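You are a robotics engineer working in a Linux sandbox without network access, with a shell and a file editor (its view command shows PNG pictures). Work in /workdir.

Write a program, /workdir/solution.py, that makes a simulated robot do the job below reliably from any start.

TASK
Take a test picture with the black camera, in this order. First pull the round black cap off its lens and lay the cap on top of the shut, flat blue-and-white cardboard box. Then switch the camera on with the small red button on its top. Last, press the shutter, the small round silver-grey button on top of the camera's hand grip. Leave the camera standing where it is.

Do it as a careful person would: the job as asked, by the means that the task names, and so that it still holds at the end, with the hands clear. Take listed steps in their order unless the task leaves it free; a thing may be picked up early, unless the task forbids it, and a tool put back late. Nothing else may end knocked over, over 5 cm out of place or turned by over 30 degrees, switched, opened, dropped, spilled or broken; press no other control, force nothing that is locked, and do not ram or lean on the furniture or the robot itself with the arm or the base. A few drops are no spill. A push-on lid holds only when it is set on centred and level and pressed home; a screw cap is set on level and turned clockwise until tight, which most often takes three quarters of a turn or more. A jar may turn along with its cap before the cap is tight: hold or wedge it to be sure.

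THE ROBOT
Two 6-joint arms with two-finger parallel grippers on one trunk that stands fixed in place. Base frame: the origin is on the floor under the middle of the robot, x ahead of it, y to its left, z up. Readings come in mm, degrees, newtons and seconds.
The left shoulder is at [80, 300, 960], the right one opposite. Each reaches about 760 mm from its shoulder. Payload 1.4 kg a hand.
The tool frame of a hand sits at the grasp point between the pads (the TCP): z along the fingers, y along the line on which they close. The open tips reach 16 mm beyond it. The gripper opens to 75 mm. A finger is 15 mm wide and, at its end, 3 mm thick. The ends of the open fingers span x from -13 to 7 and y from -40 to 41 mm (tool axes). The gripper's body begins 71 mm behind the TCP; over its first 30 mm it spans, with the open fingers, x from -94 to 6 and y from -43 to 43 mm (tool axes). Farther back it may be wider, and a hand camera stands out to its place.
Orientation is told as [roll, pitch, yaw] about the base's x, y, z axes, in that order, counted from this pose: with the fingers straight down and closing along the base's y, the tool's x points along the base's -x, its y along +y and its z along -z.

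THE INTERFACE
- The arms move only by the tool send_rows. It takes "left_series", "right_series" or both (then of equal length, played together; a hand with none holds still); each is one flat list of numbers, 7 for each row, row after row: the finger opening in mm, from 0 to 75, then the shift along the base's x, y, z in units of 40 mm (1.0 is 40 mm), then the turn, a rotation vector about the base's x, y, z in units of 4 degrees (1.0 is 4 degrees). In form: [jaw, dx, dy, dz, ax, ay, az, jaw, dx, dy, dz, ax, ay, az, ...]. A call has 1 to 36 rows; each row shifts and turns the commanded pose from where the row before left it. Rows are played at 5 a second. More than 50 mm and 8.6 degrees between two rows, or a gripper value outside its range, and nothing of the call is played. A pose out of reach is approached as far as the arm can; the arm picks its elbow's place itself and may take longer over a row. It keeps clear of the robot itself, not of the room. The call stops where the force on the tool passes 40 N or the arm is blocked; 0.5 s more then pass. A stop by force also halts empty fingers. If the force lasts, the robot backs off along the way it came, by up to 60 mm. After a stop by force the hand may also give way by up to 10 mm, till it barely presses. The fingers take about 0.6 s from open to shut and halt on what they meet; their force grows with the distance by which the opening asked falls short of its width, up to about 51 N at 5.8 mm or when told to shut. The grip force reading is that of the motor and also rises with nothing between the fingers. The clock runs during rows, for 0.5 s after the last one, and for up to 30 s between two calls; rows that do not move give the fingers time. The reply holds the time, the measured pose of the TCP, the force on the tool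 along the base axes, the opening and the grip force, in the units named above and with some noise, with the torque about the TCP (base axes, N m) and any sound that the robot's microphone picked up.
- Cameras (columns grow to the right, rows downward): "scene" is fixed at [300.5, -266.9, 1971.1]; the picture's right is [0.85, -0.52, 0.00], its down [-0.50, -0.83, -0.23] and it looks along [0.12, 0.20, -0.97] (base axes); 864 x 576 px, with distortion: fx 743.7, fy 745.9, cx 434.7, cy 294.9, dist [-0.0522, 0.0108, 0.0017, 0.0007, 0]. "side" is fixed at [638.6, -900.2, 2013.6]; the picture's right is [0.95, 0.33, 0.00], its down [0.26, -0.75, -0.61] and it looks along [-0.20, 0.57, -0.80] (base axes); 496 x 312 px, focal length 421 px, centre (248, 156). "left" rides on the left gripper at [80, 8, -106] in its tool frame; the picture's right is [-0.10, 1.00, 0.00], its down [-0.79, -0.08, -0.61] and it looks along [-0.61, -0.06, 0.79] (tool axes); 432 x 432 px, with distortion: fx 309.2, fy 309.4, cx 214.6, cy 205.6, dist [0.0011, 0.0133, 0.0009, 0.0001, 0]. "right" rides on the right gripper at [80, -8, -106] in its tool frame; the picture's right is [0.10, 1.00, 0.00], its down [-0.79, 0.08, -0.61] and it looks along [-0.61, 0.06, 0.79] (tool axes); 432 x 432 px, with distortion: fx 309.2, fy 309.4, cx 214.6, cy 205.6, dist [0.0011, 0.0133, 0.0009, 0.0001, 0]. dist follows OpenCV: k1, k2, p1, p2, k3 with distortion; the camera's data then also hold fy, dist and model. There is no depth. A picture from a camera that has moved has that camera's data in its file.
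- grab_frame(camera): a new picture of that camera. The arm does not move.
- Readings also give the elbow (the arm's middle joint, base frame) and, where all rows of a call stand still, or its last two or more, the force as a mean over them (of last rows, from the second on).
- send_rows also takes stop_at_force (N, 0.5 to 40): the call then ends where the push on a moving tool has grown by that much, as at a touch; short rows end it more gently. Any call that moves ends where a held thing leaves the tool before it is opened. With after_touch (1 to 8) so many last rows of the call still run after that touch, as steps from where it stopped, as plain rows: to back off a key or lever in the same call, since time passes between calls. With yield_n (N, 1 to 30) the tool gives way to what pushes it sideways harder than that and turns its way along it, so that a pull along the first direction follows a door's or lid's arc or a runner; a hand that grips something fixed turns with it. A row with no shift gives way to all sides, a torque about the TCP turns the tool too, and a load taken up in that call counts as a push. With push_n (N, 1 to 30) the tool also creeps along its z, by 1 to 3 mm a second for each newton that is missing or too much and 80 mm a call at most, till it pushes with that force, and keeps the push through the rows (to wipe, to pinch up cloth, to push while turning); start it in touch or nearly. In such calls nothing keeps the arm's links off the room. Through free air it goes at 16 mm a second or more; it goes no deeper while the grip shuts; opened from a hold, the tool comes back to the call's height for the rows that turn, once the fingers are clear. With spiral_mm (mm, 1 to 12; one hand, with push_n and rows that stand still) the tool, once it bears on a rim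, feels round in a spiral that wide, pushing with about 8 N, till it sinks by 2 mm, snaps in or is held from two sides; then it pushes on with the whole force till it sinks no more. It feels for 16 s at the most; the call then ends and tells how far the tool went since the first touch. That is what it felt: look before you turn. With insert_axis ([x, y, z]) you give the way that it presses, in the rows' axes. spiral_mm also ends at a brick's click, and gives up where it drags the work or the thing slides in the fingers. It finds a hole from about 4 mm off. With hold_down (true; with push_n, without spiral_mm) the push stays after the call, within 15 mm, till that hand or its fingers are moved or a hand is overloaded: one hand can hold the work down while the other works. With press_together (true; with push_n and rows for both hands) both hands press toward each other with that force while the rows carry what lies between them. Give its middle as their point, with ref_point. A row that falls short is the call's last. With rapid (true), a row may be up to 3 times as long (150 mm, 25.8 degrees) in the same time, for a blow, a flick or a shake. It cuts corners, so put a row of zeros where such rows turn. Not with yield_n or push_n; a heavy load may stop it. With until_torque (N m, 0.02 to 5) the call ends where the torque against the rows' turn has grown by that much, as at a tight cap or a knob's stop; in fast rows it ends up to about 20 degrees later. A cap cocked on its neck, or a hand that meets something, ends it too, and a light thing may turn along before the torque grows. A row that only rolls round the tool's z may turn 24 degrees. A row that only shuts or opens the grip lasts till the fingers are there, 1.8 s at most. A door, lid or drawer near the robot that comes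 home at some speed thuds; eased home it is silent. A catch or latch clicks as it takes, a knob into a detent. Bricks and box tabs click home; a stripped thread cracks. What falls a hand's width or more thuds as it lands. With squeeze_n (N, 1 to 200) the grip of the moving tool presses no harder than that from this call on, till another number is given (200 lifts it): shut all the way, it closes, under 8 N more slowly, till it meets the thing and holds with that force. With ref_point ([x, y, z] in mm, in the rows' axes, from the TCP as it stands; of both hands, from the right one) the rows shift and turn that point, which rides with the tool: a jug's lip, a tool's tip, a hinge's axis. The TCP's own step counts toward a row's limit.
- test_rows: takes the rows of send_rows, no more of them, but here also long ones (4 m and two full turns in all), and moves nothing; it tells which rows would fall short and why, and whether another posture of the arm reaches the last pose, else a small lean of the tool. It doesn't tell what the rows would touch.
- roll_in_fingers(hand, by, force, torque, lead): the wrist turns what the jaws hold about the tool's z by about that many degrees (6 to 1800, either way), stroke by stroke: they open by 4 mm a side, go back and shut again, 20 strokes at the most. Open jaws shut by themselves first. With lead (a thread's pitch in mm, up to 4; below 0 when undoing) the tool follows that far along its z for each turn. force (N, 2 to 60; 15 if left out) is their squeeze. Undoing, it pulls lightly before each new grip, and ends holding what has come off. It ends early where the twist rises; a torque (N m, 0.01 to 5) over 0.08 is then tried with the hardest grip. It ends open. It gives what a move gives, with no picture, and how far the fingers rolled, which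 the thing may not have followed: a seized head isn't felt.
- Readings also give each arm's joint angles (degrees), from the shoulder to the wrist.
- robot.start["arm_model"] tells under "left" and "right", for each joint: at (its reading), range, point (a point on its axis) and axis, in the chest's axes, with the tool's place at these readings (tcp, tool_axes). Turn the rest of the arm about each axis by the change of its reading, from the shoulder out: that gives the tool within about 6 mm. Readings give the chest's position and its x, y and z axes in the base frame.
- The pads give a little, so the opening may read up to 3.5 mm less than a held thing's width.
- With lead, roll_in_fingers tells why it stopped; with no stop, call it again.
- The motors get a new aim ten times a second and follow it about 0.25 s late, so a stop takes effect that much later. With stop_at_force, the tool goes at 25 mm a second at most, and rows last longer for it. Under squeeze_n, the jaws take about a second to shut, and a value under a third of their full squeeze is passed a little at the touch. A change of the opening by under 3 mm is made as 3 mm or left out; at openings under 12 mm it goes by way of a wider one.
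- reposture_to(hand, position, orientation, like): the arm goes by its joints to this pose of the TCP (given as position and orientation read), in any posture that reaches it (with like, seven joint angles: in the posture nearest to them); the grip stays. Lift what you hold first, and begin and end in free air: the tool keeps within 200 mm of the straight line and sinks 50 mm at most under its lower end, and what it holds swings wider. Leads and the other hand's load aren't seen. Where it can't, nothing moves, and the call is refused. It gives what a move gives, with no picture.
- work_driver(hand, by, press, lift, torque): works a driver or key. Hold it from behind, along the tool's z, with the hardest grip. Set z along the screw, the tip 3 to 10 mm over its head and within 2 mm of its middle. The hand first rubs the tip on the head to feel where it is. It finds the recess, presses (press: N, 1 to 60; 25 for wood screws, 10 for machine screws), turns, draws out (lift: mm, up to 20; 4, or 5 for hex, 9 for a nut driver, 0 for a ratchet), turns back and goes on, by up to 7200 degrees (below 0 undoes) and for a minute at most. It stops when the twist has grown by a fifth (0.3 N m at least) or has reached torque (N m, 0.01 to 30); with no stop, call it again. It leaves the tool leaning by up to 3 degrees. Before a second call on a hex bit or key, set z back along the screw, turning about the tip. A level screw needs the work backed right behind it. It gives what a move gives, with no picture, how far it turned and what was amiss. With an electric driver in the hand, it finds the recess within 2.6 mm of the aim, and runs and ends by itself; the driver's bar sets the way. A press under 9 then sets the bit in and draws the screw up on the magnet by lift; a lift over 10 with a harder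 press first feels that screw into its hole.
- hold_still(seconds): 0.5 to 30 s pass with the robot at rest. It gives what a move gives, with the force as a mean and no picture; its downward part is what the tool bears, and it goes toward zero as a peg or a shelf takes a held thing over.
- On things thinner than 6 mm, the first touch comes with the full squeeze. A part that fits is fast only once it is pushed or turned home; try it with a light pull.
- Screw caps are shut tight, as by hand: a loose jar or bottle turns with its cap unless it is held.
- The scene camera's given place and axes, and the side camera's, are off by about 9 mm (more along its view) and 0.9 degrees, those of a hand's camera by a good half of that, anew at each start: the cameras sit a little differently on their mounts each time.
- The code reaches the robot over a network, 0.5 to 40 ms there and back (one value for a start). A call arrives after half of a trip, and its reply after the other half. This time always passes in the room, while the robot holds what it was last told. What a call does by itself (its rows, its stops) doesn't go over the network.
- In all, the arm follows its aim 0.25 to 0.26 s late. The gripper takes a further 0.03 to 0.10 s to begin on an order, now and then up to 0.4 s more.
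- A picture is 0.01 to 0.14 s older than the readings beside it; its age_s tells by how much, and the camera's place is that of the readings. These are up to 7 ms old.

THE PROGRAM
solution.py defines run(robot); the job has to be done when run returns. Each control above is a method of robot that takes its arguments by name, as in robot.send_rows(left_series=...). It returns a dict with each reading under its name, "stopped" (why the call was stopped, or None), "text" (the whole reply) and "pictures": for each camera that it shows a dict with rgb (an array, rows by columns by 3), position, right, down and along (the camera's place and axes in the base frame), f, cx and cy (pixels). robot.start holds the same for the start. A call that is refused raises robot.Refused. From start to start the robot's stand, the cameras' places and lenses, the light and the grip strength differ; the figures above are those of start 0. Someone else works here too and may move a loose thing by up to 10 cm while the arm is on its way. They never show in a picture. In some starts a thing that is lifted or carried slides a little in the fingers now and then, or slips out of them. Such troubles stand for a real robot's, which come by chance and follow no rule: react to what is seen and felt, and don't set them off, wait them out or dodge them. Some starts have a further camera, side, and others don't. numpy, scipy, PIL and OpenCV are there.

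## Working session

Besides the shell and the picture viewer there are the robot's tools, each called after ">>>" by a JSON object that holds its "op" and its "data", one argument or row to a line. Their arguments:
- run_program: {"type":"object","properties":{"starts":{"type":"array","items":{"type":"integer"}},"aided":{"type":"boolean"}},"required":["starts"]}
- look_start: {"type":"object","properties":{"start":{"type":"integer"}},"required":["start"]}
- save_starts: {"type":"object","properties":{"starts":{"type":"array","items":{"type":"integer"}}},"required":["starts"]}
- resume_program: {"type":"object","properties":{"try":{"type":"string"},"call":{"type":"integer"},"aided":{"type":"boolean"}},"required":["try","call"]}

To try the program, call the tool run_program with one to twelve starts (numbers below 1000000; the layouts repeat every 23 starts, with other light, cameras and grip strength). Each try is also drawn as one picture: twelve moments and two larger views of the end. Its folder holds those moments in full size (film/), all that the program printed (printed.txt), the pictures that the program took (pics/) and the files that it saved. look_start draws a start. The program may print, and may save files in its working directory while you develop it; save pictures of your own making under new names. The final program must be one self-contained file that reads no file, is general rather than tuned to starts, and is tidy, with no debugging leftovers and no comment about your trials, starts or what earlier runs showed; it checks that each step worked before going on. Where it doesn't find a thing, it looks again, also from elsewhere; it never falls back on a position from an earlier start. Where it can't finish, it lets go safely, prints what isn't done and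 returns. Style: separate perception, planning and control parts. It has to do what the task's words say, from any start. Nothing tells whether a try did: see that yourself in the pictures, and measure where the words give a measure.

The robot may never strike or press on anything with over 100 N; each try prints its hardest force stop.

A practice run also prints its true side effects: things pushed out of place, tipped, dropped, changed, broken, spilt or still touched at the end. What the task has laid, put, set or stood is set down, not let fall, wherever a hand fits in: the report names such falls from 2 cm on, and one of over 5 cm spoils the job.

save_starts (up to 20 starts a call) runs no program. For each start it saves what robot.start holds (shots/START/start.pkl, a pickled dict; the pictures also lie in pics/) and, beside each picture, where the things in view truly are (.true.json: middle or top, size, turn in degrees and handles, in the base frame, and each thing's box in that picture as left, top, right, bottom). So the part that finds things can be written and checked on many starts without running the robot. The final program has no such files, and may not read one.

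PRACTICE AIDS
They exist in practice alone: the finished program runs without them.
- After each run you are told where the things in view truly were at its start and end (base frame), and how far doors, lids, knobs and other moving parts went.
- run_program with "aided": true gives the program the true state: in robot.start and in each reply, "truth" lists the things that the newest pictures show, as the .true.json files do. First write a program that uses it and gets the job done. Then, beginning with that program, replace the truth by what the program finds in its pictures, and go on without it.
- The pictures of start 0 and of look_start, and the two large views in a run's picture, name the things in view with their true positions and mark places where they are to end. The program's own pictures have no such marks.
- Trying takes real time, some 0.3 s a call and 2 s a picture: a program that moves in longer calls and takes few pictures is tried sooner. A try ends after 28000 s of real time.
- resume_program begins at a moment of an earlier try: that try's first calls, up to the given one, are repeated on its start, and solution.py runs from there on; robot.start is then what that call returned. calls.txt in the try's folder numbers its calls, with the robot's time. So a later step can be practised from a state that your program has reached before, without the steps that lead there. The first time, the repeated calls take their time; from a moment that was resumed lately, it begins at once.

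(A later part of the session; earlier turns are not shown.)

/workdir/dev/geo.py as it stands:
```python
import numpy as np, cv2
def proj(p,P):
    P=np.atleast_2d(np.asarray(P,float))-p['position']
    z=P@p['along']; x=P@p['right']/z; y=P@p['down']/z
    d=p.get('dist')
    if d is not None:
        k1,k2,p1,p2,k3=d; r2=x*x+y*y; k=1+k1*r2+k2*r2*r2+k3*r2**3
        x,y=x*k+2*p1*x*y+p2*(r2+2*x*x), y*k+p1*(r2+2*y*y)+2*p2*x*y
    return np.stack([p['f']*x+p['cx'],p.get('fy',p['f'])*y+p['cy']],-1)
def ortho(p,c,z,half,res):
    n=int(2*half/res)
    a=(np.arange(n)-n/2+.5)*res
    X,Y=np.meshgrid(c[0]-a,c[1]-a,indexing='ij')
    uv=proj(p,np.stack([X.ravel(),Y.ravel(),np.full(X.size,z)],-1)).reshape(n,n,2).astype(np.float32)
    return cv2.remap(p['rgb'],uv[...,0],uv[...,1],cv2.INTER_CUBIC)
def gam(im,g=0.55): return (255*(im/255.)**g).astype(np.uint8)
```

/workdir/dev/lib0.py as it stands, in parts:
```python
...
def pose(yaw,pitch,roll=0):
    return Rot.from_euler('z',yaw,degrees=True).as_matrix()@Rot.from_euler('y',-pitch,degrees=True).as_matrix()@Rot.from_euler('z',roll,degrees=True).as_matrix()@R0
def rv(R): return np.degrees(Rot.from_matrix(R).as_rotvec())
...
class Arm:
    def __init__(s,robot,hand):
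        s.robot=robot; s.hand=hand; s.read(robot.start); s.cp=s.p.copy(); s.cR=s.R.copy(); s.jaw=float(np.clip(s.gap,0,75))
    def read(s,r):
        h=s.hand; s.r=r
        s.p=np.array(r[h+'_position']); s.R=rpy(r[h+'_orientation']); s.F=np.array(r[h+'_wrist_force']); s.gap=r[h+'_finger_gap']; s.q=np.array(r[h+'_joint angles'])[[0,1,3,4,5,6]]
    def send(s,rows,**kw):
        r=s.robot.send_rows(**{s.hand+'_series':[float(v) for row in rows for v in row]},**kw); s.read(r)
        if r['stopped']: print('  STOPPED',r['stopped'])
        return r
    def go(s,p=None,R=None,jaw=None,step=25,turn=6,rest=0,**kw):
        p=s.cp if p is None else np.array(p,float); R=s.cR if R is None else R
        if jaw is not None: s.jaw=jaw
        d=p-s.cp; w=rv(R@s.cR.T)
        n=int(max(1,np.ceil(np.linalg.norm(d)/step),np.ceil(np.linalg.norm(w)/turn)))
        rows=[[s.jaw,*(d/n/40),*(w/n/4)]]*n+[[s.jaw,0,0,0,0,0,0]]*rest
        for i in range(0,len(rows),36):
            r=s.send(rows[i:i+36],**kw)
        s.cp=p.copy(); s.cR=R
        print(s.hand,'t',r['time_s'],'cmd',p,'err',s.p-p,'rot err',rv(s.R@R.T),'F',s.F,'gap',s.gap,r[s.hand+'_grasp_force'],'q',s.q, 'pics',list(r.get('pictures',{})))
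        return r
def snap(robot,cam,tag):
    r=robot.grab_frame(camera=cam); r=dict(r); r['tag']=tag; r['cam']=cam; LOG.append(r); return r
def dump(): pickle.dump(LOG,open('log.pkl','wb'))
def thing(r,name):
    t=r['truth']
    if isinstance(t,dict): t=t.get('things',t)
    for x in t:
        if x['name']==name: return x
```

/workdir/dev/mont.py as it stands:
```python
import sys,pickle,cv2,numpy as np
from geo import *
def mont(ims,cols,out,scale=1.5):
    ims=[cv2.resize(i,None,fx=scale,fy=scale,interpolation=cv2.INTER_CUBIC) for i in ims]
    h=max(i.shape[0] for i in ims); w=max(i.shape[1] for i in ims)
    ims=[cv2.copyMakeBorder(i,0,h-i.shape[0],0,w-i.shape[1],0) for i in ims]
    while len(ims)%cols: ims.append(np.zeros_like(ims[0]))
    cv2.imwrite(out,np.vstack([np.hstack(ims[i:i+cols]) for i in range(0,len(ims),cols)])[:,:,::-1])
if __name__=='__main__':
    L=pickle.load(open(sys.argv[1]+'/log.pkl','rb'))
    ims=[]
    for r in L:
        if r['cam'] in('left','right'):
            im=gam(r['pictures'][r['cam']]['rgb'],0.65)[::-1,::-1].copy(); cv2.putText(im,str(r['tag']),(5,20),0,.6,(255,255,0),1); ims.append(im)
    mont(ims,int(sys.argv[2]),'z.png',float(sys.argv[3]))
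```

View /workdir/dev/z.png

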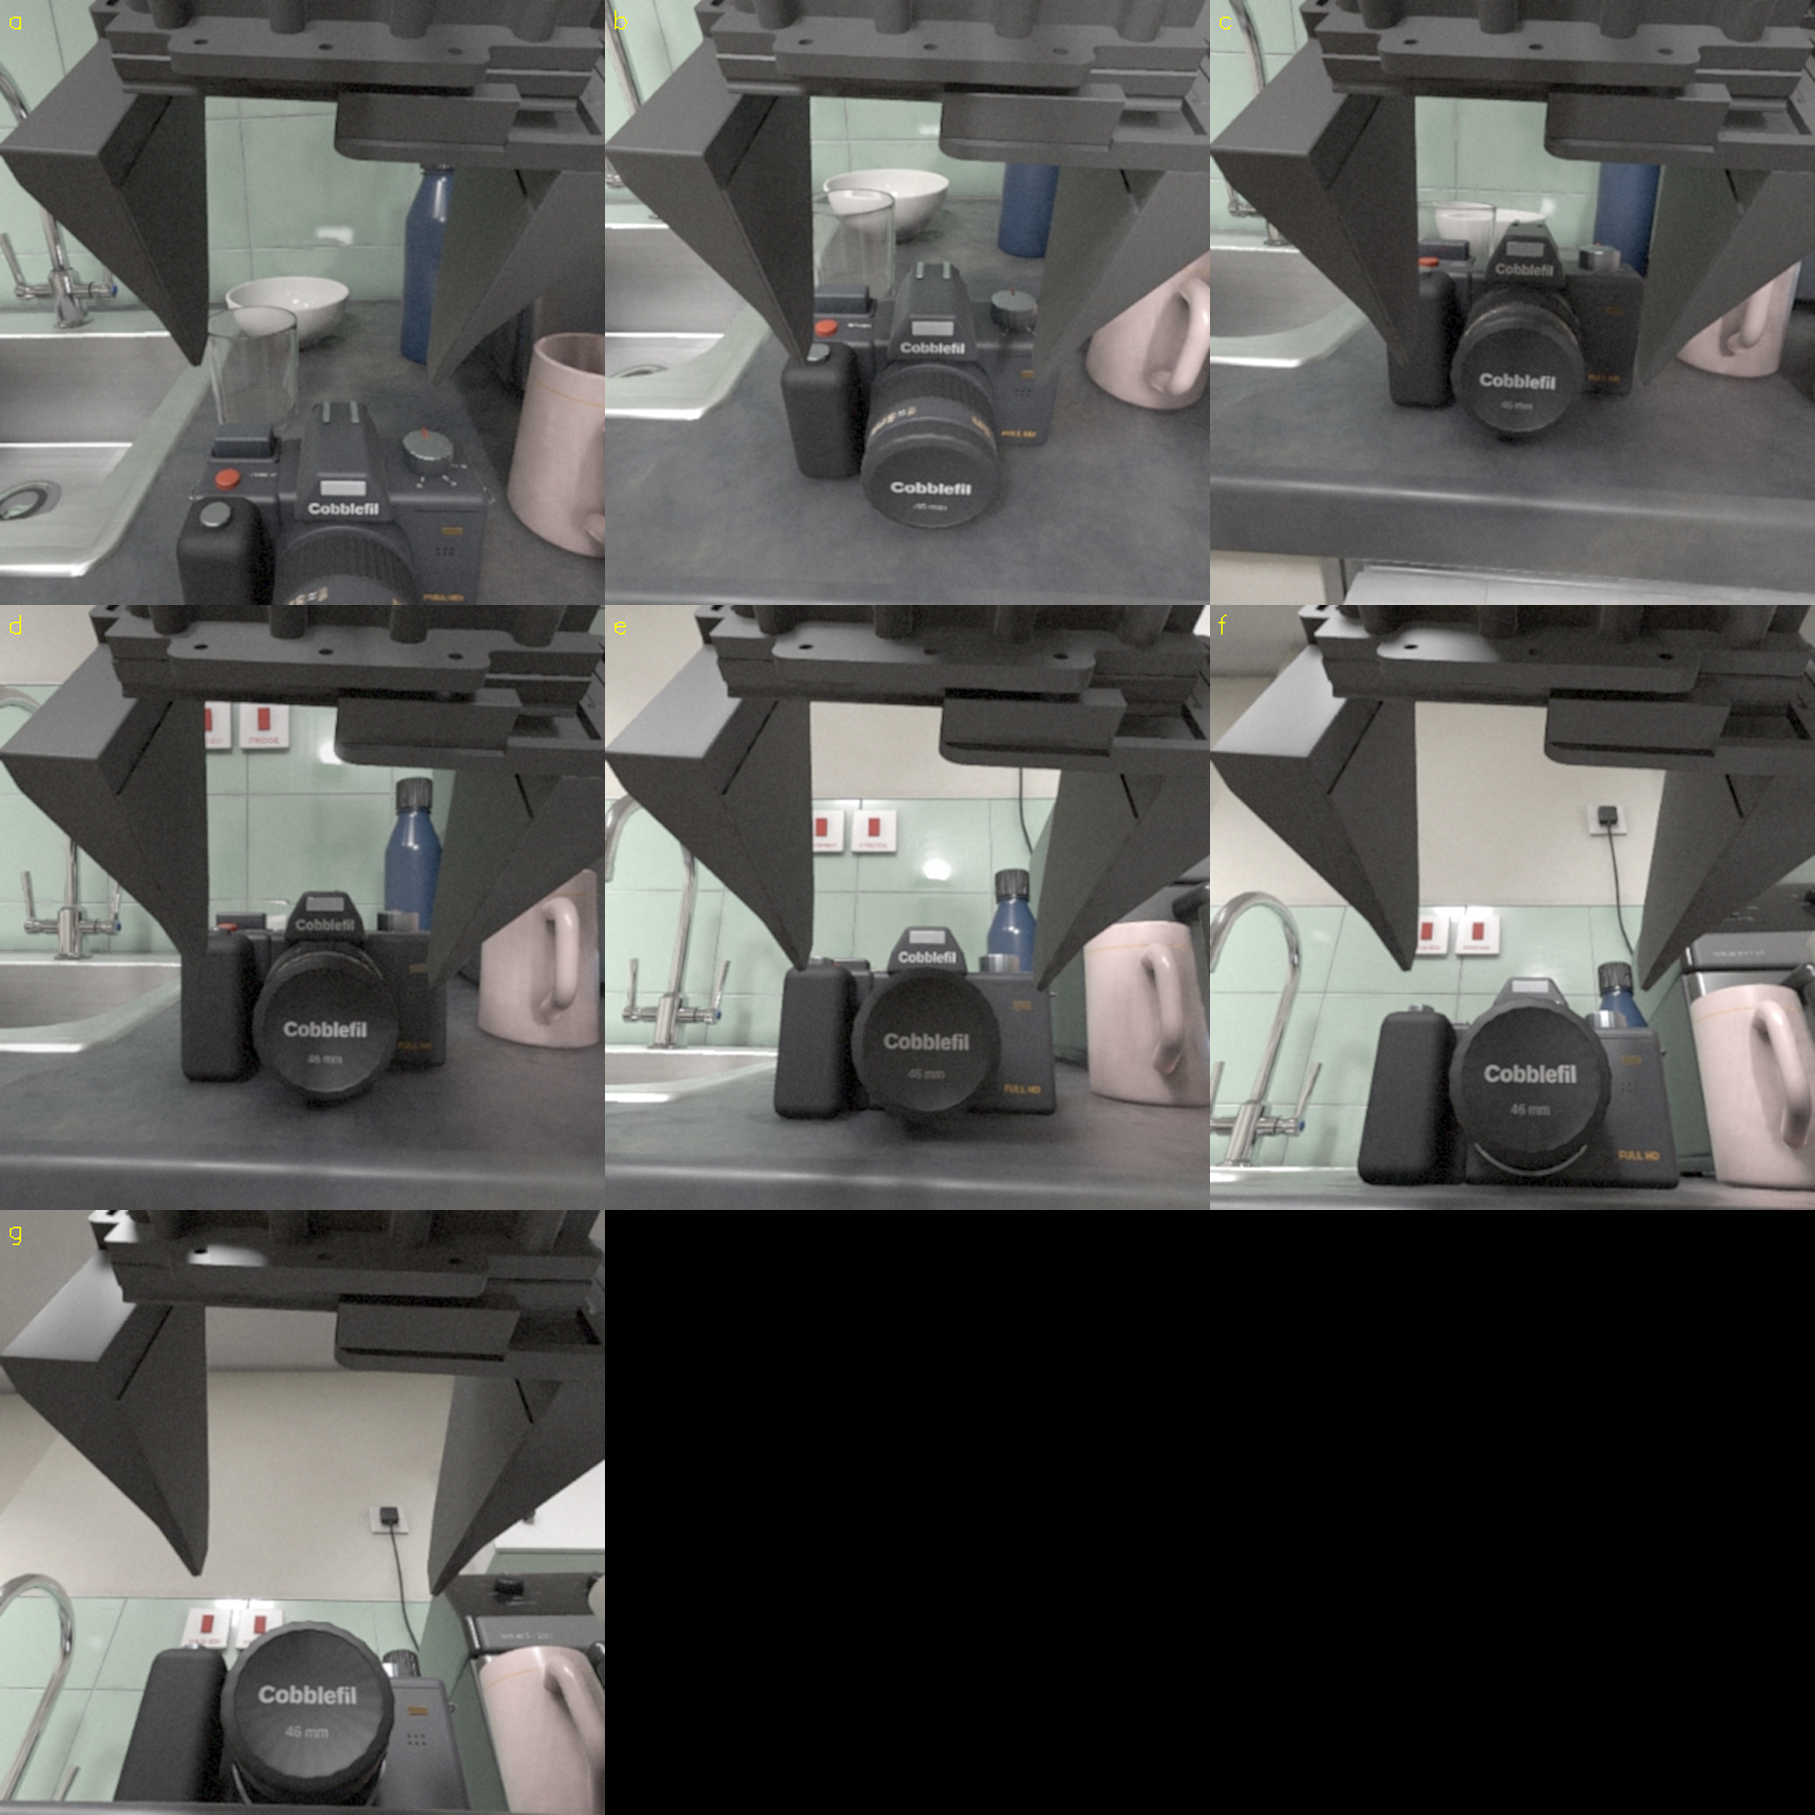

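```bash
cd /workdir/dev; python3 - <<'E'
s=open('lib0.py').read()
s=s.replace("def snap(robot,cam,tag):\n    r=robot.grab_frame(camera=cam); r=dict(r);","ARMS={}\ndef snap(robot,cam,tag):\n    r=robot.grab_frame(camera=cam); r=dict(r); r['state']={h:(a.p.copy(),a.R.copy(),a.q.copy(),a.gap) for h,a in ARMS.items()};")
s=s.replace("s.robot=robot; s.hand=hand;","ARMS[hand]=s; s.robot=robot; s.hand=hand;")
s=s.replace("d=p-s.cp; w=rv(R@s.cR.T)","d=p-s.p; w=rv(R@s.R.T)")
s=s.replace(", 'pics',list(r.get('pictures',{})))",")\n        if 'short' in r['text'] or 'reach' in r['text']: print(r['text'][:300])")
open('lib0.py','w').write(s)
E
cat > e2.py <<'E'
def run(robot):
    cap=np.array(thing(robot.start,'lens cap')['centre'])
    R=Arm(robot,'right'); L=Arm(robot,'left')
    R.go([290,-300,1000]); R.go([330,-250,1090],pose(0,30))
    R.go(cap+[-30,0,110],pose(0,30)); snap(robot,'right','a')
    for i,(d,o) in enumerate([([-20,0,70],(0,20)),([-20,-40,60],(20,22)),([-30,-60,40],(30,35)),([-40,30,40],(-15,35)),([-30,0,30],(0,45)),([-55,0,5],(0,60)),([-60,0,0],(0,75)),([-35,0,-3],(0,75))]):
        R.go(cap+d,pose(*o),rest=1); snap(robot,'right','r%d'%i)
    # dead band
    for ax in range(3):
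        for sg in (-1,1,1,-1):
            out=[]
            for k in range(3):
                d=np.zeros(3); d[ax]=2*sg
                R.send([[75,*(d/40),0,0,0]]); out.append(R.p-cap)
            print('axis',ax,sg,*out,R.F)
            if ax==2: snap(robot,'right','db')
    R.go(cap+[-80,0,0],pose(0,75)); R.go(cap+[-70,-60,110],pose(0,45))
    R.go([330,-60,1080],pose(60,60),jaw=75)
    L.go([290,300,1000]); L.go([330,250,1090],pose(0,30))
    L.go([400,70,1130],pose(-60,10)); snap(robot,'left','f0')
    R.go([330,-60,1080],pose(0,60)); snap(robot,'left','f1')
    L.go([340,60,1120],pose(-90,20)); snap(robot,'left','f2')
    R.go(jaw=0,rest=3); snap(robot,'left','f3'); snap(robot,'right','shut')
    R.go([330,-250,1090],pose(0,30))
    pw=cap+[62,54,39]
    L.go(pw+[-40,0,100],pose(-20,35)); snap(robot,'left','l0')
    L.go(pw+[-30,0,60],pose(-20,35),jaw=0,rest=2); snap(robot,'left','l1')
    L.go(pw+[-12,4,35],pose(-20,35),rest=1); snap(robot,'left','l2')
    L.go(pw+[-10,0,35],pose(0,40),rest=1); snap(robot,'left','l3')
    L.go(pw+[-30,10,45],pose(-35,25),rest=1); snap(robot,'left','l4')
    r=snap(robot,'scene','end')
    dump()
E
cat lib0.py e2.py > ../solution.py
```

```text
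(no output)
```

>>> {"op": "run_program", "data": {
  "starts": [0],
  "aided": true
}}

```text
start 0: the program ran to its end; ended at 68 s after 86 calls; force stops 0; side effects: none; picture: runs/004_start0/film.png
truly, at the start (base frame, mm): lens focus ring middle [407.0, 38.0, 937.0], turned to 0.0 degrees (shut 0.0, open 90.0); camera box middle [494.0, -364.0, 918.0], turned -104.0 degrees; camera power button middle [447.0, 92.0, 973.0], slid to -0.0 (shut 0.0, open 2.0); shutter button middle [424.0, 92.0, 973.0], slid to -0.0 (shut 0.0, open 2.0); washer power button middle [327.0, -326.0, 768.0], slid to -0.0 (shut 0.0, open 2.0); start button middle [327.0, -289.0, 756.0], slid to -0.0 (shut 0.0, open 2.0); rinse button middle [327.0, -246.0, 754.0], slid to -0.0 (shut 0.0, open 2.0); program dial middle [319.0, -411.0, 771.0], turned to 0.0 degrees (shut 0.0, open 324.0); soak button middle [327.0, -209.0, 754.0], slid to -0.0 (shut 0.0, open 2.0); hot button middle [327.0, -172.0, 754.0], slid to -0.0 (shut 0.0, open 2.0); latte mug middle [421.0, -157.0, 964.0], turned 166.0 degrees; camera box lid middle [494.0, -364.0, 939.0], turned to -0.0 degrees (shut 0.0, open 150.0); lens cap middle [385.0, 38.0, 937.0], turned -90.0 degrees; camera battery middle [474.0, 89.0, 962.0], turned -90.0 degrees; tea mug middle [491.0, -102.0, 954.0], turned 167.0 degrees; camera middle [451.0, 40.0, 948.0], turned -90.0 degrees
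truly, at the end (base frame, mm): lens focus ring middle [407.0, 38.0, 937.0], turned to 0.0 degrees (shut 0.0, open 90.0); camera box middle [494.0, -364.0, 918.0], turned -104.0 degrees; camera power button middle [447.0, 92.0, 973.0], slid to -0.0 (shut 0.0, open 2.0); shutter button middle [424.0, 92.0, 973.0], slid to -0.0 (shut 0.0, open 2.0); camera battery middle [474.0, 89.0, 962.0], turned -90.0 degrees; camera middle [451.0, 40.0, 948.0], turned -90.0 degrees; lens cap middle [385.0, 38.0, 937.0], turned -90.0 degrees; mode dial middle [462.0, -4.0, 978.0], turned to 0.0 degrees (shut 0.0, open 200.0); latte mug middle [421.0, -157.0, 964.0], turned 166.0 degrees; tumbler middle [620.0, 110.0, 946.0], turned -90.0 degrees; tea mug middle [491.0, -102.0, 954.0], turned 167.0 degrees; soap drawer middle [392.0, 4.0, 791.0], slid to 0.0 (shut 0.0, open 190.0); camera box lid middle [494.0, -364.0, 939.0], turned to -0.0 degrees (shut 0.0, open 150.0); washer power button middle [327.0, -326.0, 768.0], slid to -0.0 (shut 0.0, open 2.0); fryer timer dial middle [656.0, -304.0, 1192.0], turned to 0.0 degrees (shut 0.0, open 300.0); left heat dial middle [662.0, -196.0, 1192.0], turned to 0.0 degrees (shut 0.0, open 300.0)
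truly, parts that move: lens focus ring turns from 0 (shut) to 90 (open) degrees: 0 at the start, 0 to 0 on the way, 0 at the end; camera power button slides from 0 (shut) to 2 (open) mm: -0 at the start, -0 to -0 on the way, -0 at the end; shutter button slides from 0 (shut) to 2 (open) mm: -0 at the start, -0 to -0 on the way, -0 at the end; washer power button slides from 0 (shut) to 2 (open) mm: -0 at the start, -0 to -0 on the way, -0 at the end; start button slides from 0 (shut) to 2 (open) mm: -0 at the start, -0 to -0 on the way, -0 at the end; rinse button slides from 0 (shut) to 2 (open) mm: -0 at the start, -0 to -0 on the way, -0 at the end; program dial turns from 0 (shut) to 324 (open) degrees: 0 at the start, 0 to 0 on the way, 0 at the end; soak button slides from 0 (shut) to 2 (open) mm: -0 at the start, -0 to -0 on the way, -0 at the end
t err [-0.1  0.6  0.1] F [1.8 3.  2.8] gap 75.0 0.1 q [ 33.  -18.1 113.9  27.6  66.7 -14.1]
left t 50.0 cmd [ 290.  300. 1000.] err [ 0.1  0.2 -2.4] rot err [0.  0.6 0. ] F [-1.2  0.3 -2. ] gap 75.0 0.0 q [ 0.3  1.  99.8 79.9 90.3 -0.3]
left t 51.8 cmd [ 330.  250. 1090.] err [-1.3 -1.2 -1.2] rot err [ 0.3  0.2 -0.1] F [2.  1.  1.5] gap 75.0 0.1 q [ 13.  -12.3  92.2  71.   96.6  11.2]
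left t 53.5 cmd [ 400.   70. 1130.] err [-33.5  90.  -16.2] rot err [ -5.9 -10.   30.2] F [-0.9  0.9 -0.1] gap 75.0 0.1 q [25.8 12.8 58.2 87.7 91.3 -4.4]
time_s: 53.5
left_position: [366.5, 160.0, 1113.8]
left_orientation: [3.0, -21.1, -30.5]
left_wrist_force: [-0.9, 0.9, -0.1]
left_ft_torque: [-0.02, -0.03, 0.06]
left_finger_gap: 75.0
left_grasp_force: 0.1
left_joint angles: [25.8, 12.8, 0.0, 58.2, 87.7, 91.3, -4.4]
left_elbow: [130.9, 265.9, 1217.2
right t 56.2 cmd [ 330.  -60. 1080.] err [ 1.7 -1.2  0.5] rot err [-0.  -0.2  0.4] F [-0.2 -5.  -3.9] gap 75.0 0.0 q [ 57.9  -8.7 104.6  40.9 137.   37.9]
left t 57.3 cmd [ 340.   60. 1120.] err [19.2 78.6 -9. ] rot err [ 0.3 -2.4 46.4] F [1.7 0.6 1.1] gap 75.0 0.0 q [ 28.7  13.6  57.9  88.   86.9 -14.7]
time_s: 57.3
left_position: [359.2, 138.6, 1111.0]
left_orientation: [2.4, -20.6, -44.4]
left_wrist_force: [1.7, 0.6, 1.1]
left_ft_torque: [0.05, 0.01, 0.08]
left_finger_gap: 75.0
left_grasp_force: 0.0
left_joint angles: [28.7, 13.6, 0.0, 57.9, 88.0, 86.9, -14.7]
left_elbow: [132.0, 261.0, 1217.1]
l
right t 58.6 cmd [ 330.  -60. 1080.] err [-0.1 -0.3 -0.3] rot err [0.3 0.1 0. ] F [ 0.2 -3.  -2.3] gap 0.0 39.1 q [ 58.2  -8.5 104.4  41.6 137.2  39.1]
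right t 60.8 cmd [ 330. -250. 1090.] err [ 1.1 -0.9  0.1] rot err [-0.5 -0.5 -0.1] F [-1.5 -0.1 -2.8] gap 0.0 39.2 q [ 12.8 -12.6  92.5  70.3  96.9  10.9]
left t 62.3 cmd [ 407.   92. 1076.] err [ 2.2 -0.9 -3.9] rot err [ 0.1  0.4 -0.8] F [ 0.  -0.7 -0.3] gap 75.0 0.0 q [32.5 10.4 75.9 59.7 96.6  9.8]
left t 63.6 cmd [ 417.   92. 1036.] err [-2.9 -0.7  2.9] rot err [0.2 0.1 0. ] F [ 0.9 -1.9  2.1] gap 0.0 36.0 q [32.3  9.4 85.  51.4 97.1 10.1]
left t 64.7 cmd [ 435.   96. 1011.] err [-0.4  0.9  7.3] rot err [-0.5 -1.2  0.5] F [-1.3 -1.1  2.3] gap 0.0 35.8 q [30.  10.7 88.7 44.7 96.1  8.5]
left t 66.2 cmd [ 437.   92. 1011.] err [ 2.1 -0.4 -4.2] rot err [-0.2  0.4 -0.4] F [-1.6  2.7 -1.3] gap 0.0 36.1 q [ 34.   12.3  90.1  42.9 110.5  27.2]
left t 68.4 cmd [ 417.  102. 1021.] err [-2.   0.1 -1.7] rot err [ 0.2 -0.4  0.3] F [-3.6  1.7 -2.8] gap 0.0 35.4 q [28.8 16.6 77.4 60.9 87.8 -5.5]
```

```bash
cd /workdir/dev; head -28 ../runs/004_start0/printed.txt | cut -c1-220; python3 mont.py ../runs/004_start0 6 0.75; python3 -c "
import pickle
from mont import *
L=pickle.load(open('../runs/004_start0/log.pkl','rb'))
mont([gam(r['pictures'][r['cam']]['rgb'],.65)[::-1,::-1] for r in L if r['tag'] in ('f0','f1','f2','f3','shut','l0','l1','l2','l3','l4','r7','r2')],4,'z.png',1.1)"
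```

```text
right t 1.6 cmd [ 290. -300. 1000.] err [-0.6 -0.5 -5.2] rot err [ 0.1  0.6 -0. ] F [-0.9 -0.5 -2.6] gap 75.0 0.0 q [ -0.4   0.8 100.5  79.2  89.6  -0.3]
right t 3.3 cmd [ 330. -250. 1090.] err [-0.5 -0.2  1.6] rot err [-0.2  0.7  0. ] F [ 0.9 -1.3  0. ] gap 75.0 0.0 q [ 12.6 -11.6  90.9  72.   96.3  10.9]
right t 6.2 cmd [ 355.   38. 1047.] err [ 1.5 -1.4  6.1] rot err [ 0.5 -1.1  0.3] F [ -7.1 -10.8  -7.7] gap 75.0 0.0 q [ 53.4  32.5  46.6  80.6 114.1  48.9]
right t 7.3 cmd [ 365.   38. 1007.] err [-0.1  0.9  0.1] rot err [-0.4 -0.8 -0.3] F [-0.6  1.6  1.4] gap 75.0 0.1 q [ 49.9  40.7  42.2  83.7 106.1  48.3]
right t 8.8 cmd [365.  -2. 997.] err [-0.2  1.9 -4.7] rot err [-1.1  1.  -0.1] F [3.5 4.9 2.8] gap 75.0 0.0 q [45.9 27.  68.  66.5 99.5 24.3]
right t 10.1 cmd [355. -22. 977.] err [-0.8  0.5  1.3] rot err [ 0.3 -0.1  0.1] F [2.3 3.8 1.7] gap 75.0 0.1 q [ 45.6   7.4 101.2  37.1  98.8  13. ]
right t 12.5 cmd [345.  68. 977.] err [ 1.6 -3.4  3. ] rot err [ 0.2 -0.5  0.6] F [-2.  -6.4 -2.4] gap 75.0 0.0 q [ 59.   36.8  57.4  74.  123.6  69.9]
right t 13.8 cmd [355.  38. 967.] err [-1.2  4.7 -5.5] rot err [-0.1  0.3 -0.3] F [1.3 3.8 2.1] gap 75.0 0.0 q [ 58.8  21.7  88.6  42.9 127.1  49.8]
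right t 15.1 cmd [330.  38. 942.] err [ 1.5 -2.9 -0.5] rot err [-0.   0.3 -0.3] F [ 1.7  4.8 -0.4] gap 75.0 0.1 q [ 65.9  15.4 109.3  20.6 142.2  48.7]
right t 16.4 cmd [325.  38. 937.] err [0.  1.3 7.6] rot err [ 0.9 -0.5  0.3] F [0.7 0.9 2.1] gap 75.0 0.0 q [ 71.2  15.  122.7  -9.9 156.   36.3]
right t 17.6 cmd [350.  38. 934.] err [-3.  -2.3 -0.2] rot err [-0.7 -0.5 -0.1] F [-1.6 -3.6  1. ] gap 75.0 0.0 q [ 67.9  17.9 122.8 -15.9 154.   31.2]
axis 0 -1 [-38.9  -1.7  -3.9] [-40.   -1.3  -4.5] [-40.4  -1.1  -4.6] [ 0.8 -1.8  0.1]
axis 0 1 [-40.   -1.4  -4.7] [-38.7  -2.7  -4.6] [-37.6  -2.5  -4.4] [-3.3 -4.6  0.9]
axis 0 1 [-36.4  -2.7  -5.2] [-35.   -2.9  -6.5] [-33.   -2.6  -6.4] [-4.1 -5.6  0.5]
axis 0 -1 [-33.5  -2.1  -6.1] [-34.4  -1.5  -5.8] [-34.9  -1.2  -6. ] [ 0.5 -1.6  0. ]
axis 1 -1 [-34.6  -1.5  -5.8] [-34.7  -3.2  -7.6] [-35.3  -5.5  -8.8] [ 0.8  3.4 -1.6]
axis 1 1 [-35.7  -5.   -8.9] [-35.9  -4.5  -8.9] [-35.8  -2.6  -6.6] [-0.3 -5.2 -0.7]
axis 1 1 [-35.2  -0.6  -4.8] [-34.5   1.5  -4.1] [-34.    2.9  -4.3] [-0.8 -4.7  0.2]
axis 1 -1 [-33.7   2.7  -4.2] [-34.2   1.6  -5.9] [-34.8  -0.2  -8.1] [ 1.4  2.4 -1.3]
axis 2 -1 [-35.7  -1.5  -9.5] [-35.   -0.9  -9. ] [-35.3  -0.6  -9.2] [0.7 0.9 1.9]
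axis 2 1 [-35.2  -0.7  -9.1] [-35.   -0.8  -9.1] [-35.3  -1.1  -9.3] [ 0.6 -0.9 -0.5]
axis 2 1 [-35.7  -1.5  -9.8] [-36.   -2.4  -8.7] [-35.9  -3.7  -7.3] [ 1.9  0.5 -2.5]
axis 2 -1 [-36.1  -3.4  -7.4] [-36.3  -3.2  -7.5] [-36.1  -2.7  -7.3] [-0.7 -1.9  0.1]
right t 44.1 cmd [305.  38. 937.] err [ 3.8  0.7 -5.1] rot err [0.1 0.3 0.2] F [ 2.8 -0.2 -1.8] gap 75.0 0.1 q [ 73.5  15.9 122.9  -5.2 157.5  41.4]
right t 45.8 cmd [ 315.  -22. 1047.] err [-3.2  0.8  1.2] rot err [-0.  -0.5 -0.6] F [-2.1 -3.9 -4. ] gap 75.0 0.1 q [ 59.6   4.7  90.1  58.4 128.2  50.8]
right t 48.5 cmd [ 330.  -60. 1080.] err [-0.9  1.5  2.9] rot err [-0.1  0.6  0.1] F [1.8 3.  2.8] gap 75.0 0.1 q [ 33.  -18.1 113.9  27.6  66.7 -14.1]
left t 50.0 cmd [ 290.  300. 1000.] err [ 0.1  0.2 -2.4] rot err [0.  0.6 0. ] F [-1.2  0.3 -2. ] gap 75.0 0.0 q [ 0.3  1.  99.8 79.9 90.3 -0.3]
left t 51.8 cmd [ 330.  250. 1090.] err [-1.3 -1.2 -1.2] rot err [ 0.3  0.2 -0.1] F [2.  1.  1.5] gap 75.0 0.1 q [ 13.  -12.3  92.2  71.   96.6  11.2]
```

View /workdir/dev/z.png

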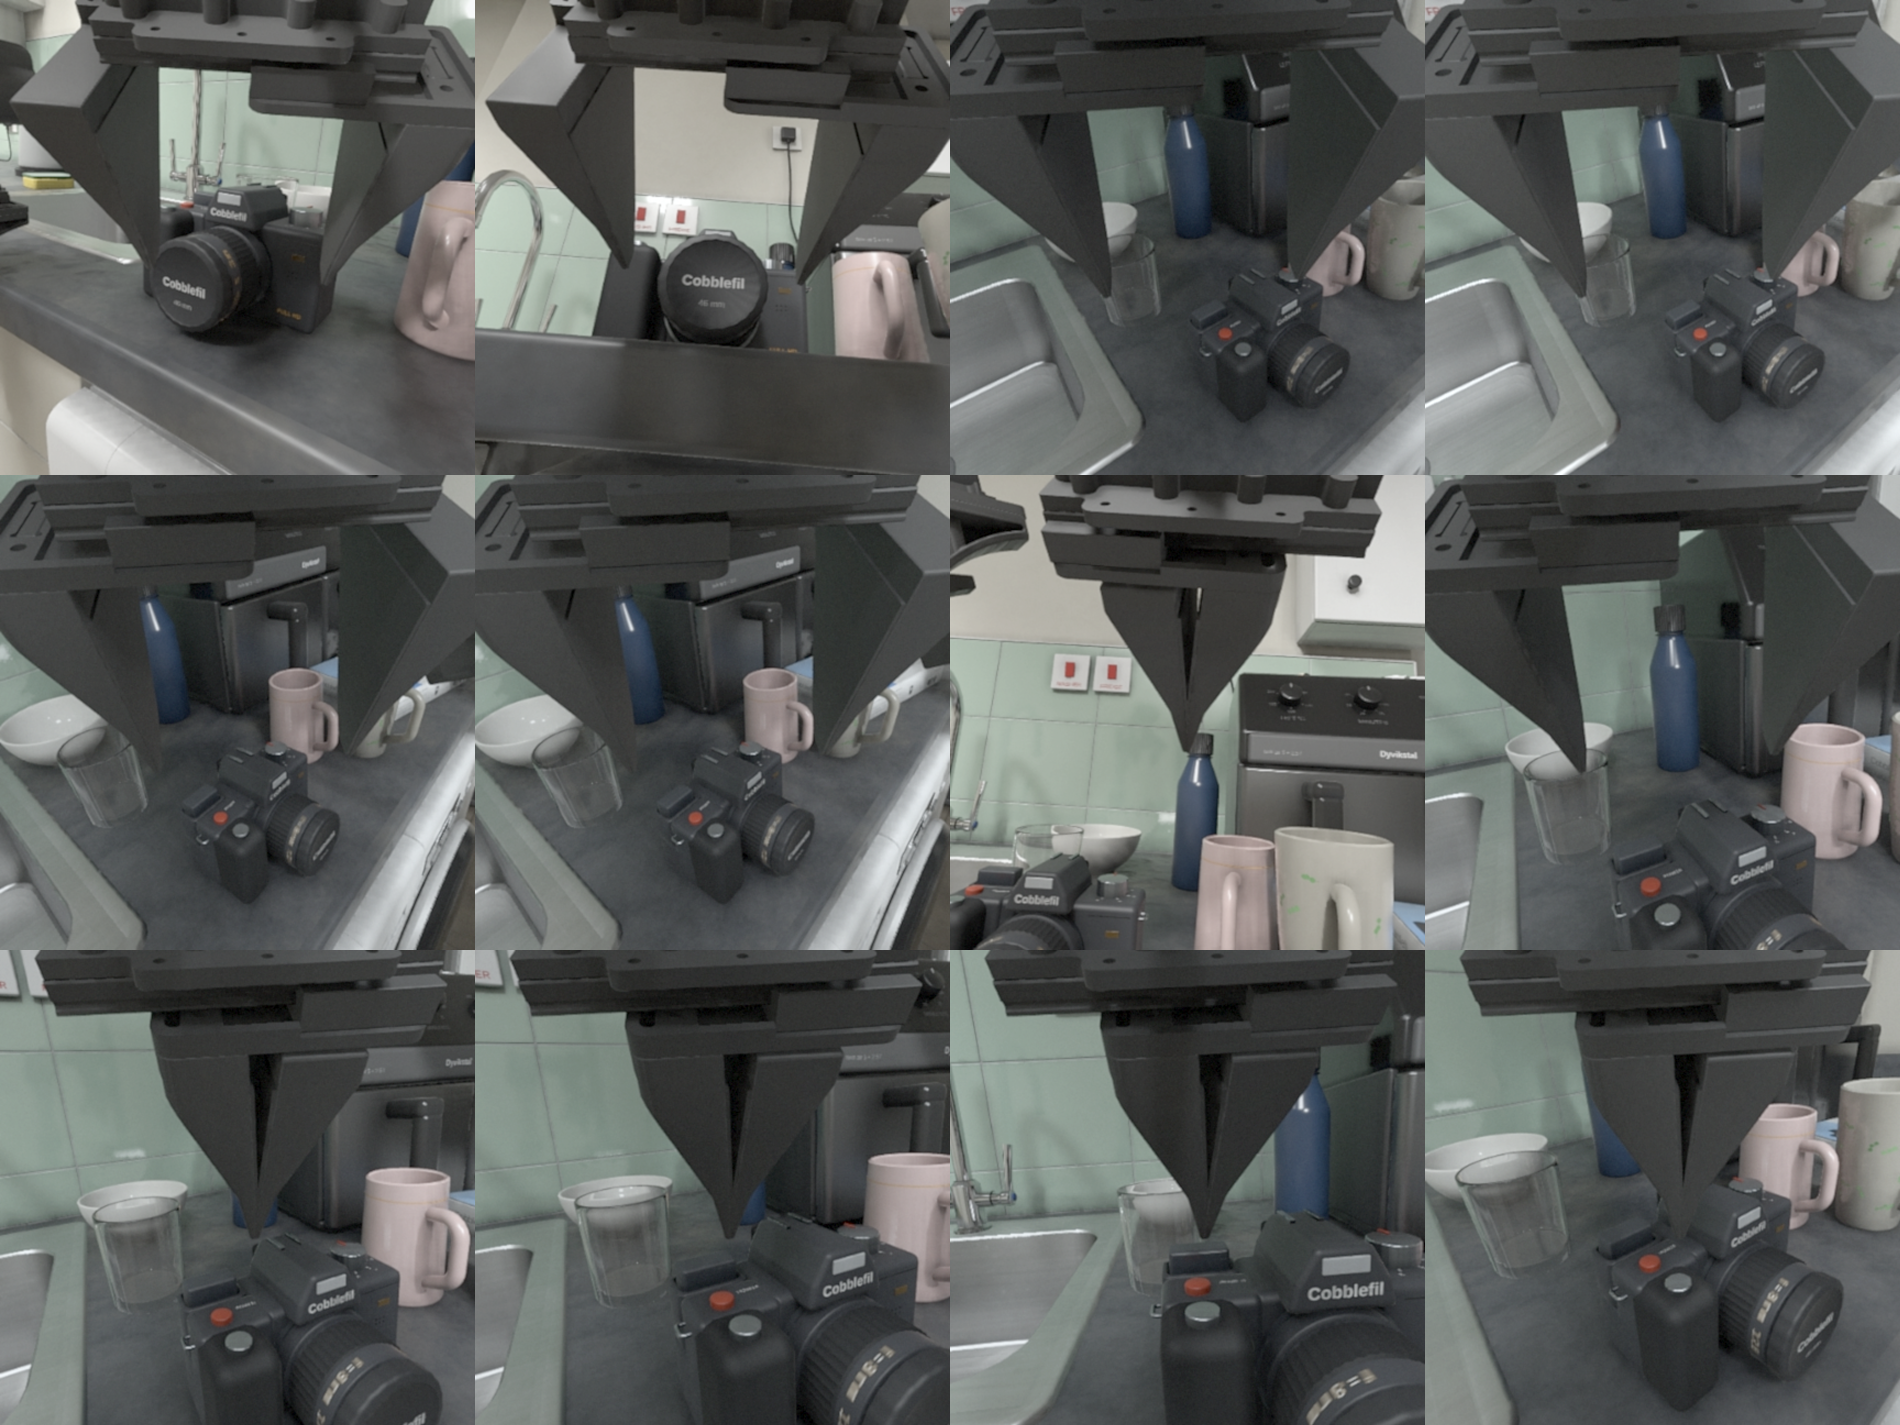

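```bash
cd /workdir/dev; cat > zoom.py <<'E'
import pickle,cv2,numpy as np
from geo import *
def get(run,tag):
    L=pickle.load(open(f'/workdir/runs/{run}/log.pkl','rb'))
    r=[r for r in L if r['tag']==tag][0]; return r['pictures'][r['cam']],r
def zoom(im,u0,v0,w,h,k=4,g=0.6):
    c=cv2.resize(gam(im[v0:v0+h,u0:u0+w],g),None,fx=k,fy=k,interpolation=cv2.INTER_CUBIC)
    for u in range((u0//20+1)*20,u0+w,20):
        x=int((u-u0+.5)*k); cv2.line(c,(x,0),(x,8),(255,255,0)); cv2.putText(c,str(u),(x-12,22),0,.4,(255,255,0))
        for v in range((v0//20+1)*20,v0+h,20): cv2.circle(c,(x,int((v-v0+.5)*k)),1,(0,255,0),-1)
    for v in range((v0//20+1)*20,v0+h,20):
        y=int((v-v0+.5)*k); cv2.putText(c,str(v),(0,y+4),0,.4,(255,255,0))
    return c
E
python3 -c "
from zoom import *; from mont import mont
a=[zoom(get('003_start2','b')[0]['rgb'],90,45,230,210),zoom(get('003_start2','e')[0]['rgb'],90,45,230,210),zoom(get('004_start0','l3')[0]['rgb'],20,0,230,210),zoom(get('004_start0','r2')[0]['rgb'],100,100,230,210)]
mont(a,2,'z.png',1)"
```

```text
(no output)
```

View /workdir/dev/z.png

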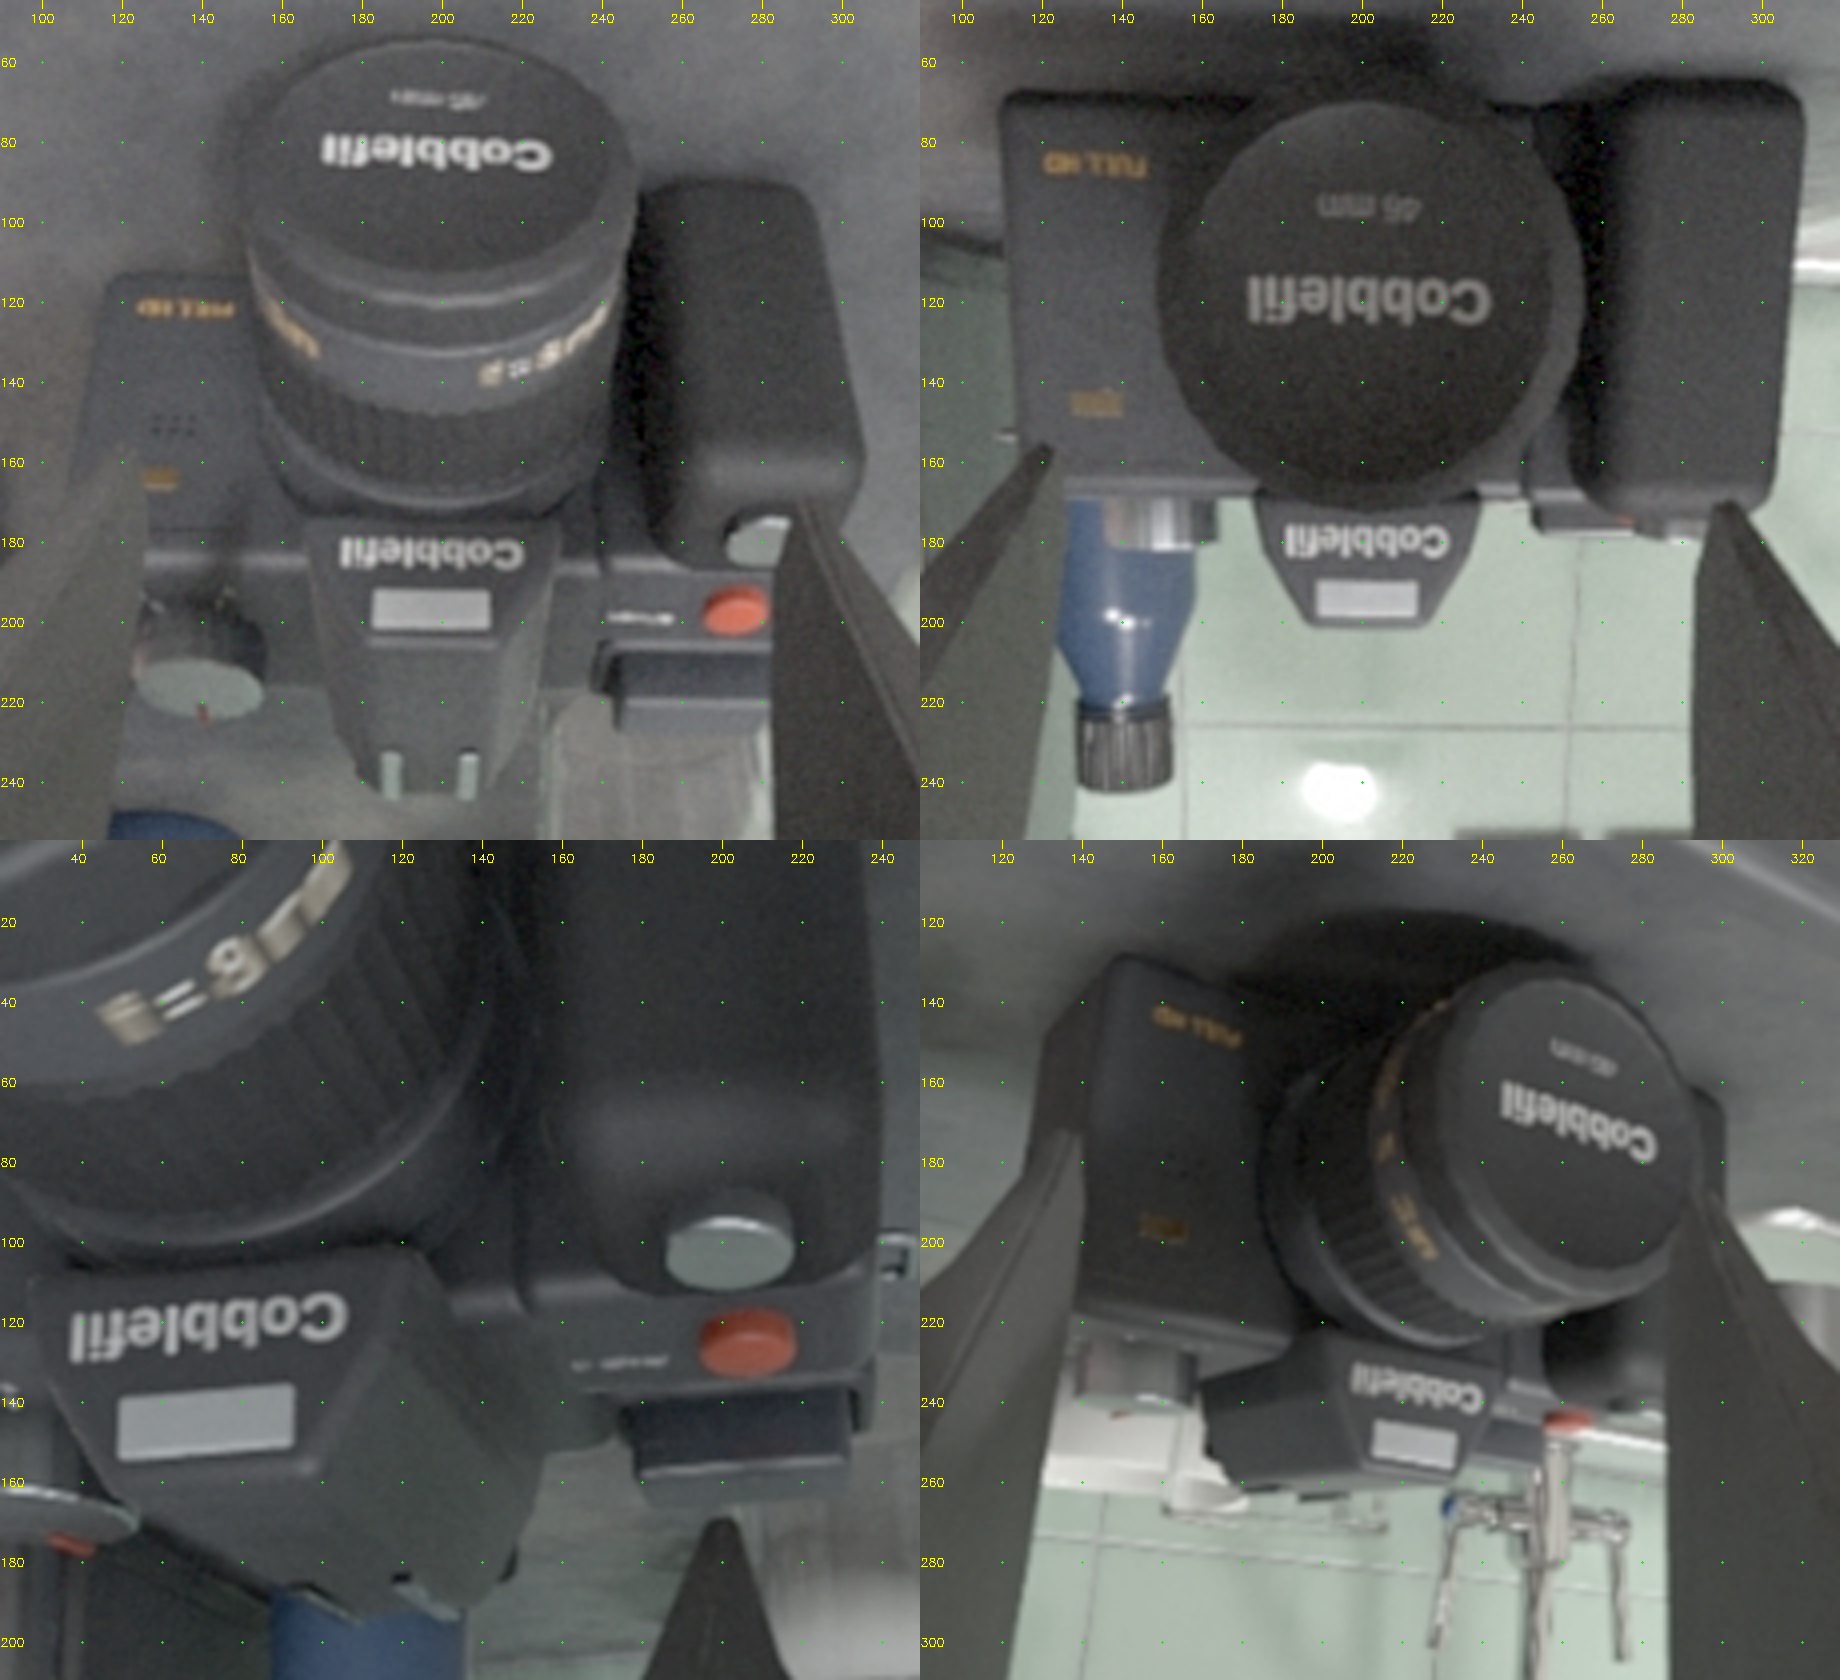

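```bash
cd /workdir/dev; cat > ba0.py <<'E'
from zoom import *
from scipy.optimize import least_squares
from scipy.spatial.transform import Rotation as Rot
np.set_printoptions(precision=1,suppress=True,linewidth=200)
obs={
('003_start2','b',(90,45),(0,0)):dict(cC=(551,156),cl=(322,149),m4=(487,102),mm=(390,96),F=(234,310),D=(136,306),o=(160,478),pC=(523,554),pl=(340,552),f1=(489,591),f2=(373,590),f3=(490,630),f4=(372,628),red=(735,615),sh=(765,543),dial=(198,689),r1=(470,757),r2=(391,755)),
('003_start2','e',(90,45),(920,0)):dict(cC=(1490,303),cl=(1249,298),m4=(1420,209),mm=(1319,205),F=(1146,166),D=(1043,162),o=(1097,404),pC=(1448,542),pl=(1285,541),f1=(1417,581),f2=(1317,580),f3=(1417,617),f4=(1318,616)),
('004_start0','l3',(20,0),(0,840)):dict(pC=(346,1316),pl=(70,1338),f1=(294,1384),f2=(120,1399),f3=(293,1445),f4=(119,1461),red=(748,1352),sh=(730,1257),r1=(403,1580),r2=(305,1588)),
('004_start0','r2',(100,100),(920,840)):dict(cC=(1655,1145),cl=(1503,1099),m4=(1616,1069),mm=(1551,1044),F=(1240,1038),D=(1154,1013),o=(1163,1227),pC=(1482,1399),pl=(1353,1377),f1=(1457,1434),f2=(1374,1421),f3=(1455,1470),f4=(1372,1456),red=(1568,1426),dial=(1135,1405))}
org={'003_start2':np.array([435,-12,937.]),'004_start0':np.array([385,38,937.])}
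names=sorted({n for o in obs.values() for n in o})
pics=[get(k[0],k[1])[0] for k in obs]
def adj(p,x,o):
    R=Rot.from_rotvec(np.radians(x[3:])).as_matrix(); q=dict(p); q['position']=p['position']-o+x[:3]
    for k in('right','down','along'): q[k]=R@p[k]
    return q
def f(x):
    P=dict(zip(names,x[24:].reshape(-1,3))); r=[]
    for i,(k,o) in enumerate(obs.items()):
        q=adj(pics[i],x[6*i:6*i+6],org[k[0]])
        for n,xy in o.items(): r+=list((proj(q,P[n])[0]-(np.array(k[2])+(np.array(xy)-k[3])/4-.5))/.4)
        r+=list(x[6*i:6*i+3]/10)+list(x[6*i+3:6*i+6]/4)
    r+=list((P['red']-[62,54,39])/.4)+list((P['sh']-[39,54,39])/.4)+list((P['dial'][:2]-[77,-42])/.4)
    r+=[(P[n][0]+4.5)/.3 for n in('cC','cl','m4','mm')]+[(P['cC'][1]+P['cl'][1])/.3,(P['cC'][2]-P['cl'][2])/.3,(P['f1'][2]-P['f2'][2])/.2,(P['F'][0]-P['o'][0])/.3]
    return np.array(r)
s=least_squares(f,np.r_[np.zeros(24),np.tile([30,0,10],len(names))])
print(np.sqrt(np.mean(s.fun**2))); print(s.x[:24].reshape(-1,6))
for n,p in zip(names,s.x[24:].reshape(-1,3)): print(n,p)
E
python3 ba0.py
```

```text
0.5935146293962326
[[ -5.6   6.5  -0.8   3.7  -1.5  -1.9]
 [ -7.4   7.2   6.7   5.   -0.5   0.7]
 [ -1.6  -2.6   1.5   0.3  -2.3   1.8]
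 [-15.4   5.9  -1.5   0.1  -1.6  -2.8]]
D [ 52.5 -56.2 -23.3]
F [ 53.  -38.2 -23.4]
cC [-4.6 16.4  1.8]
cl [ -4.5 -16.4   1.7]
dial [ 76.9 -41.9  46.5]
f1 [40.   8.8 48.4]
f2 [40.2 -9.3 48.3]
f3 [40.   8.8 55. ]
f4 [40.4 -9.3 54.9]
m4 [ -4.5   7.  -10.1]
mm [ -4.5  -6.9 -10.5]
o [ 53.1 -48.6  17.4]
pC [40.  14.3 41.3]
pl [ 40.1 -14.7  41.2]
r1 [76.9  7.  59.6]
r2 [78.9 -6.9 58.8]
red [62.  54.1 38.9]
sh [39.1 54.  39. ]
```

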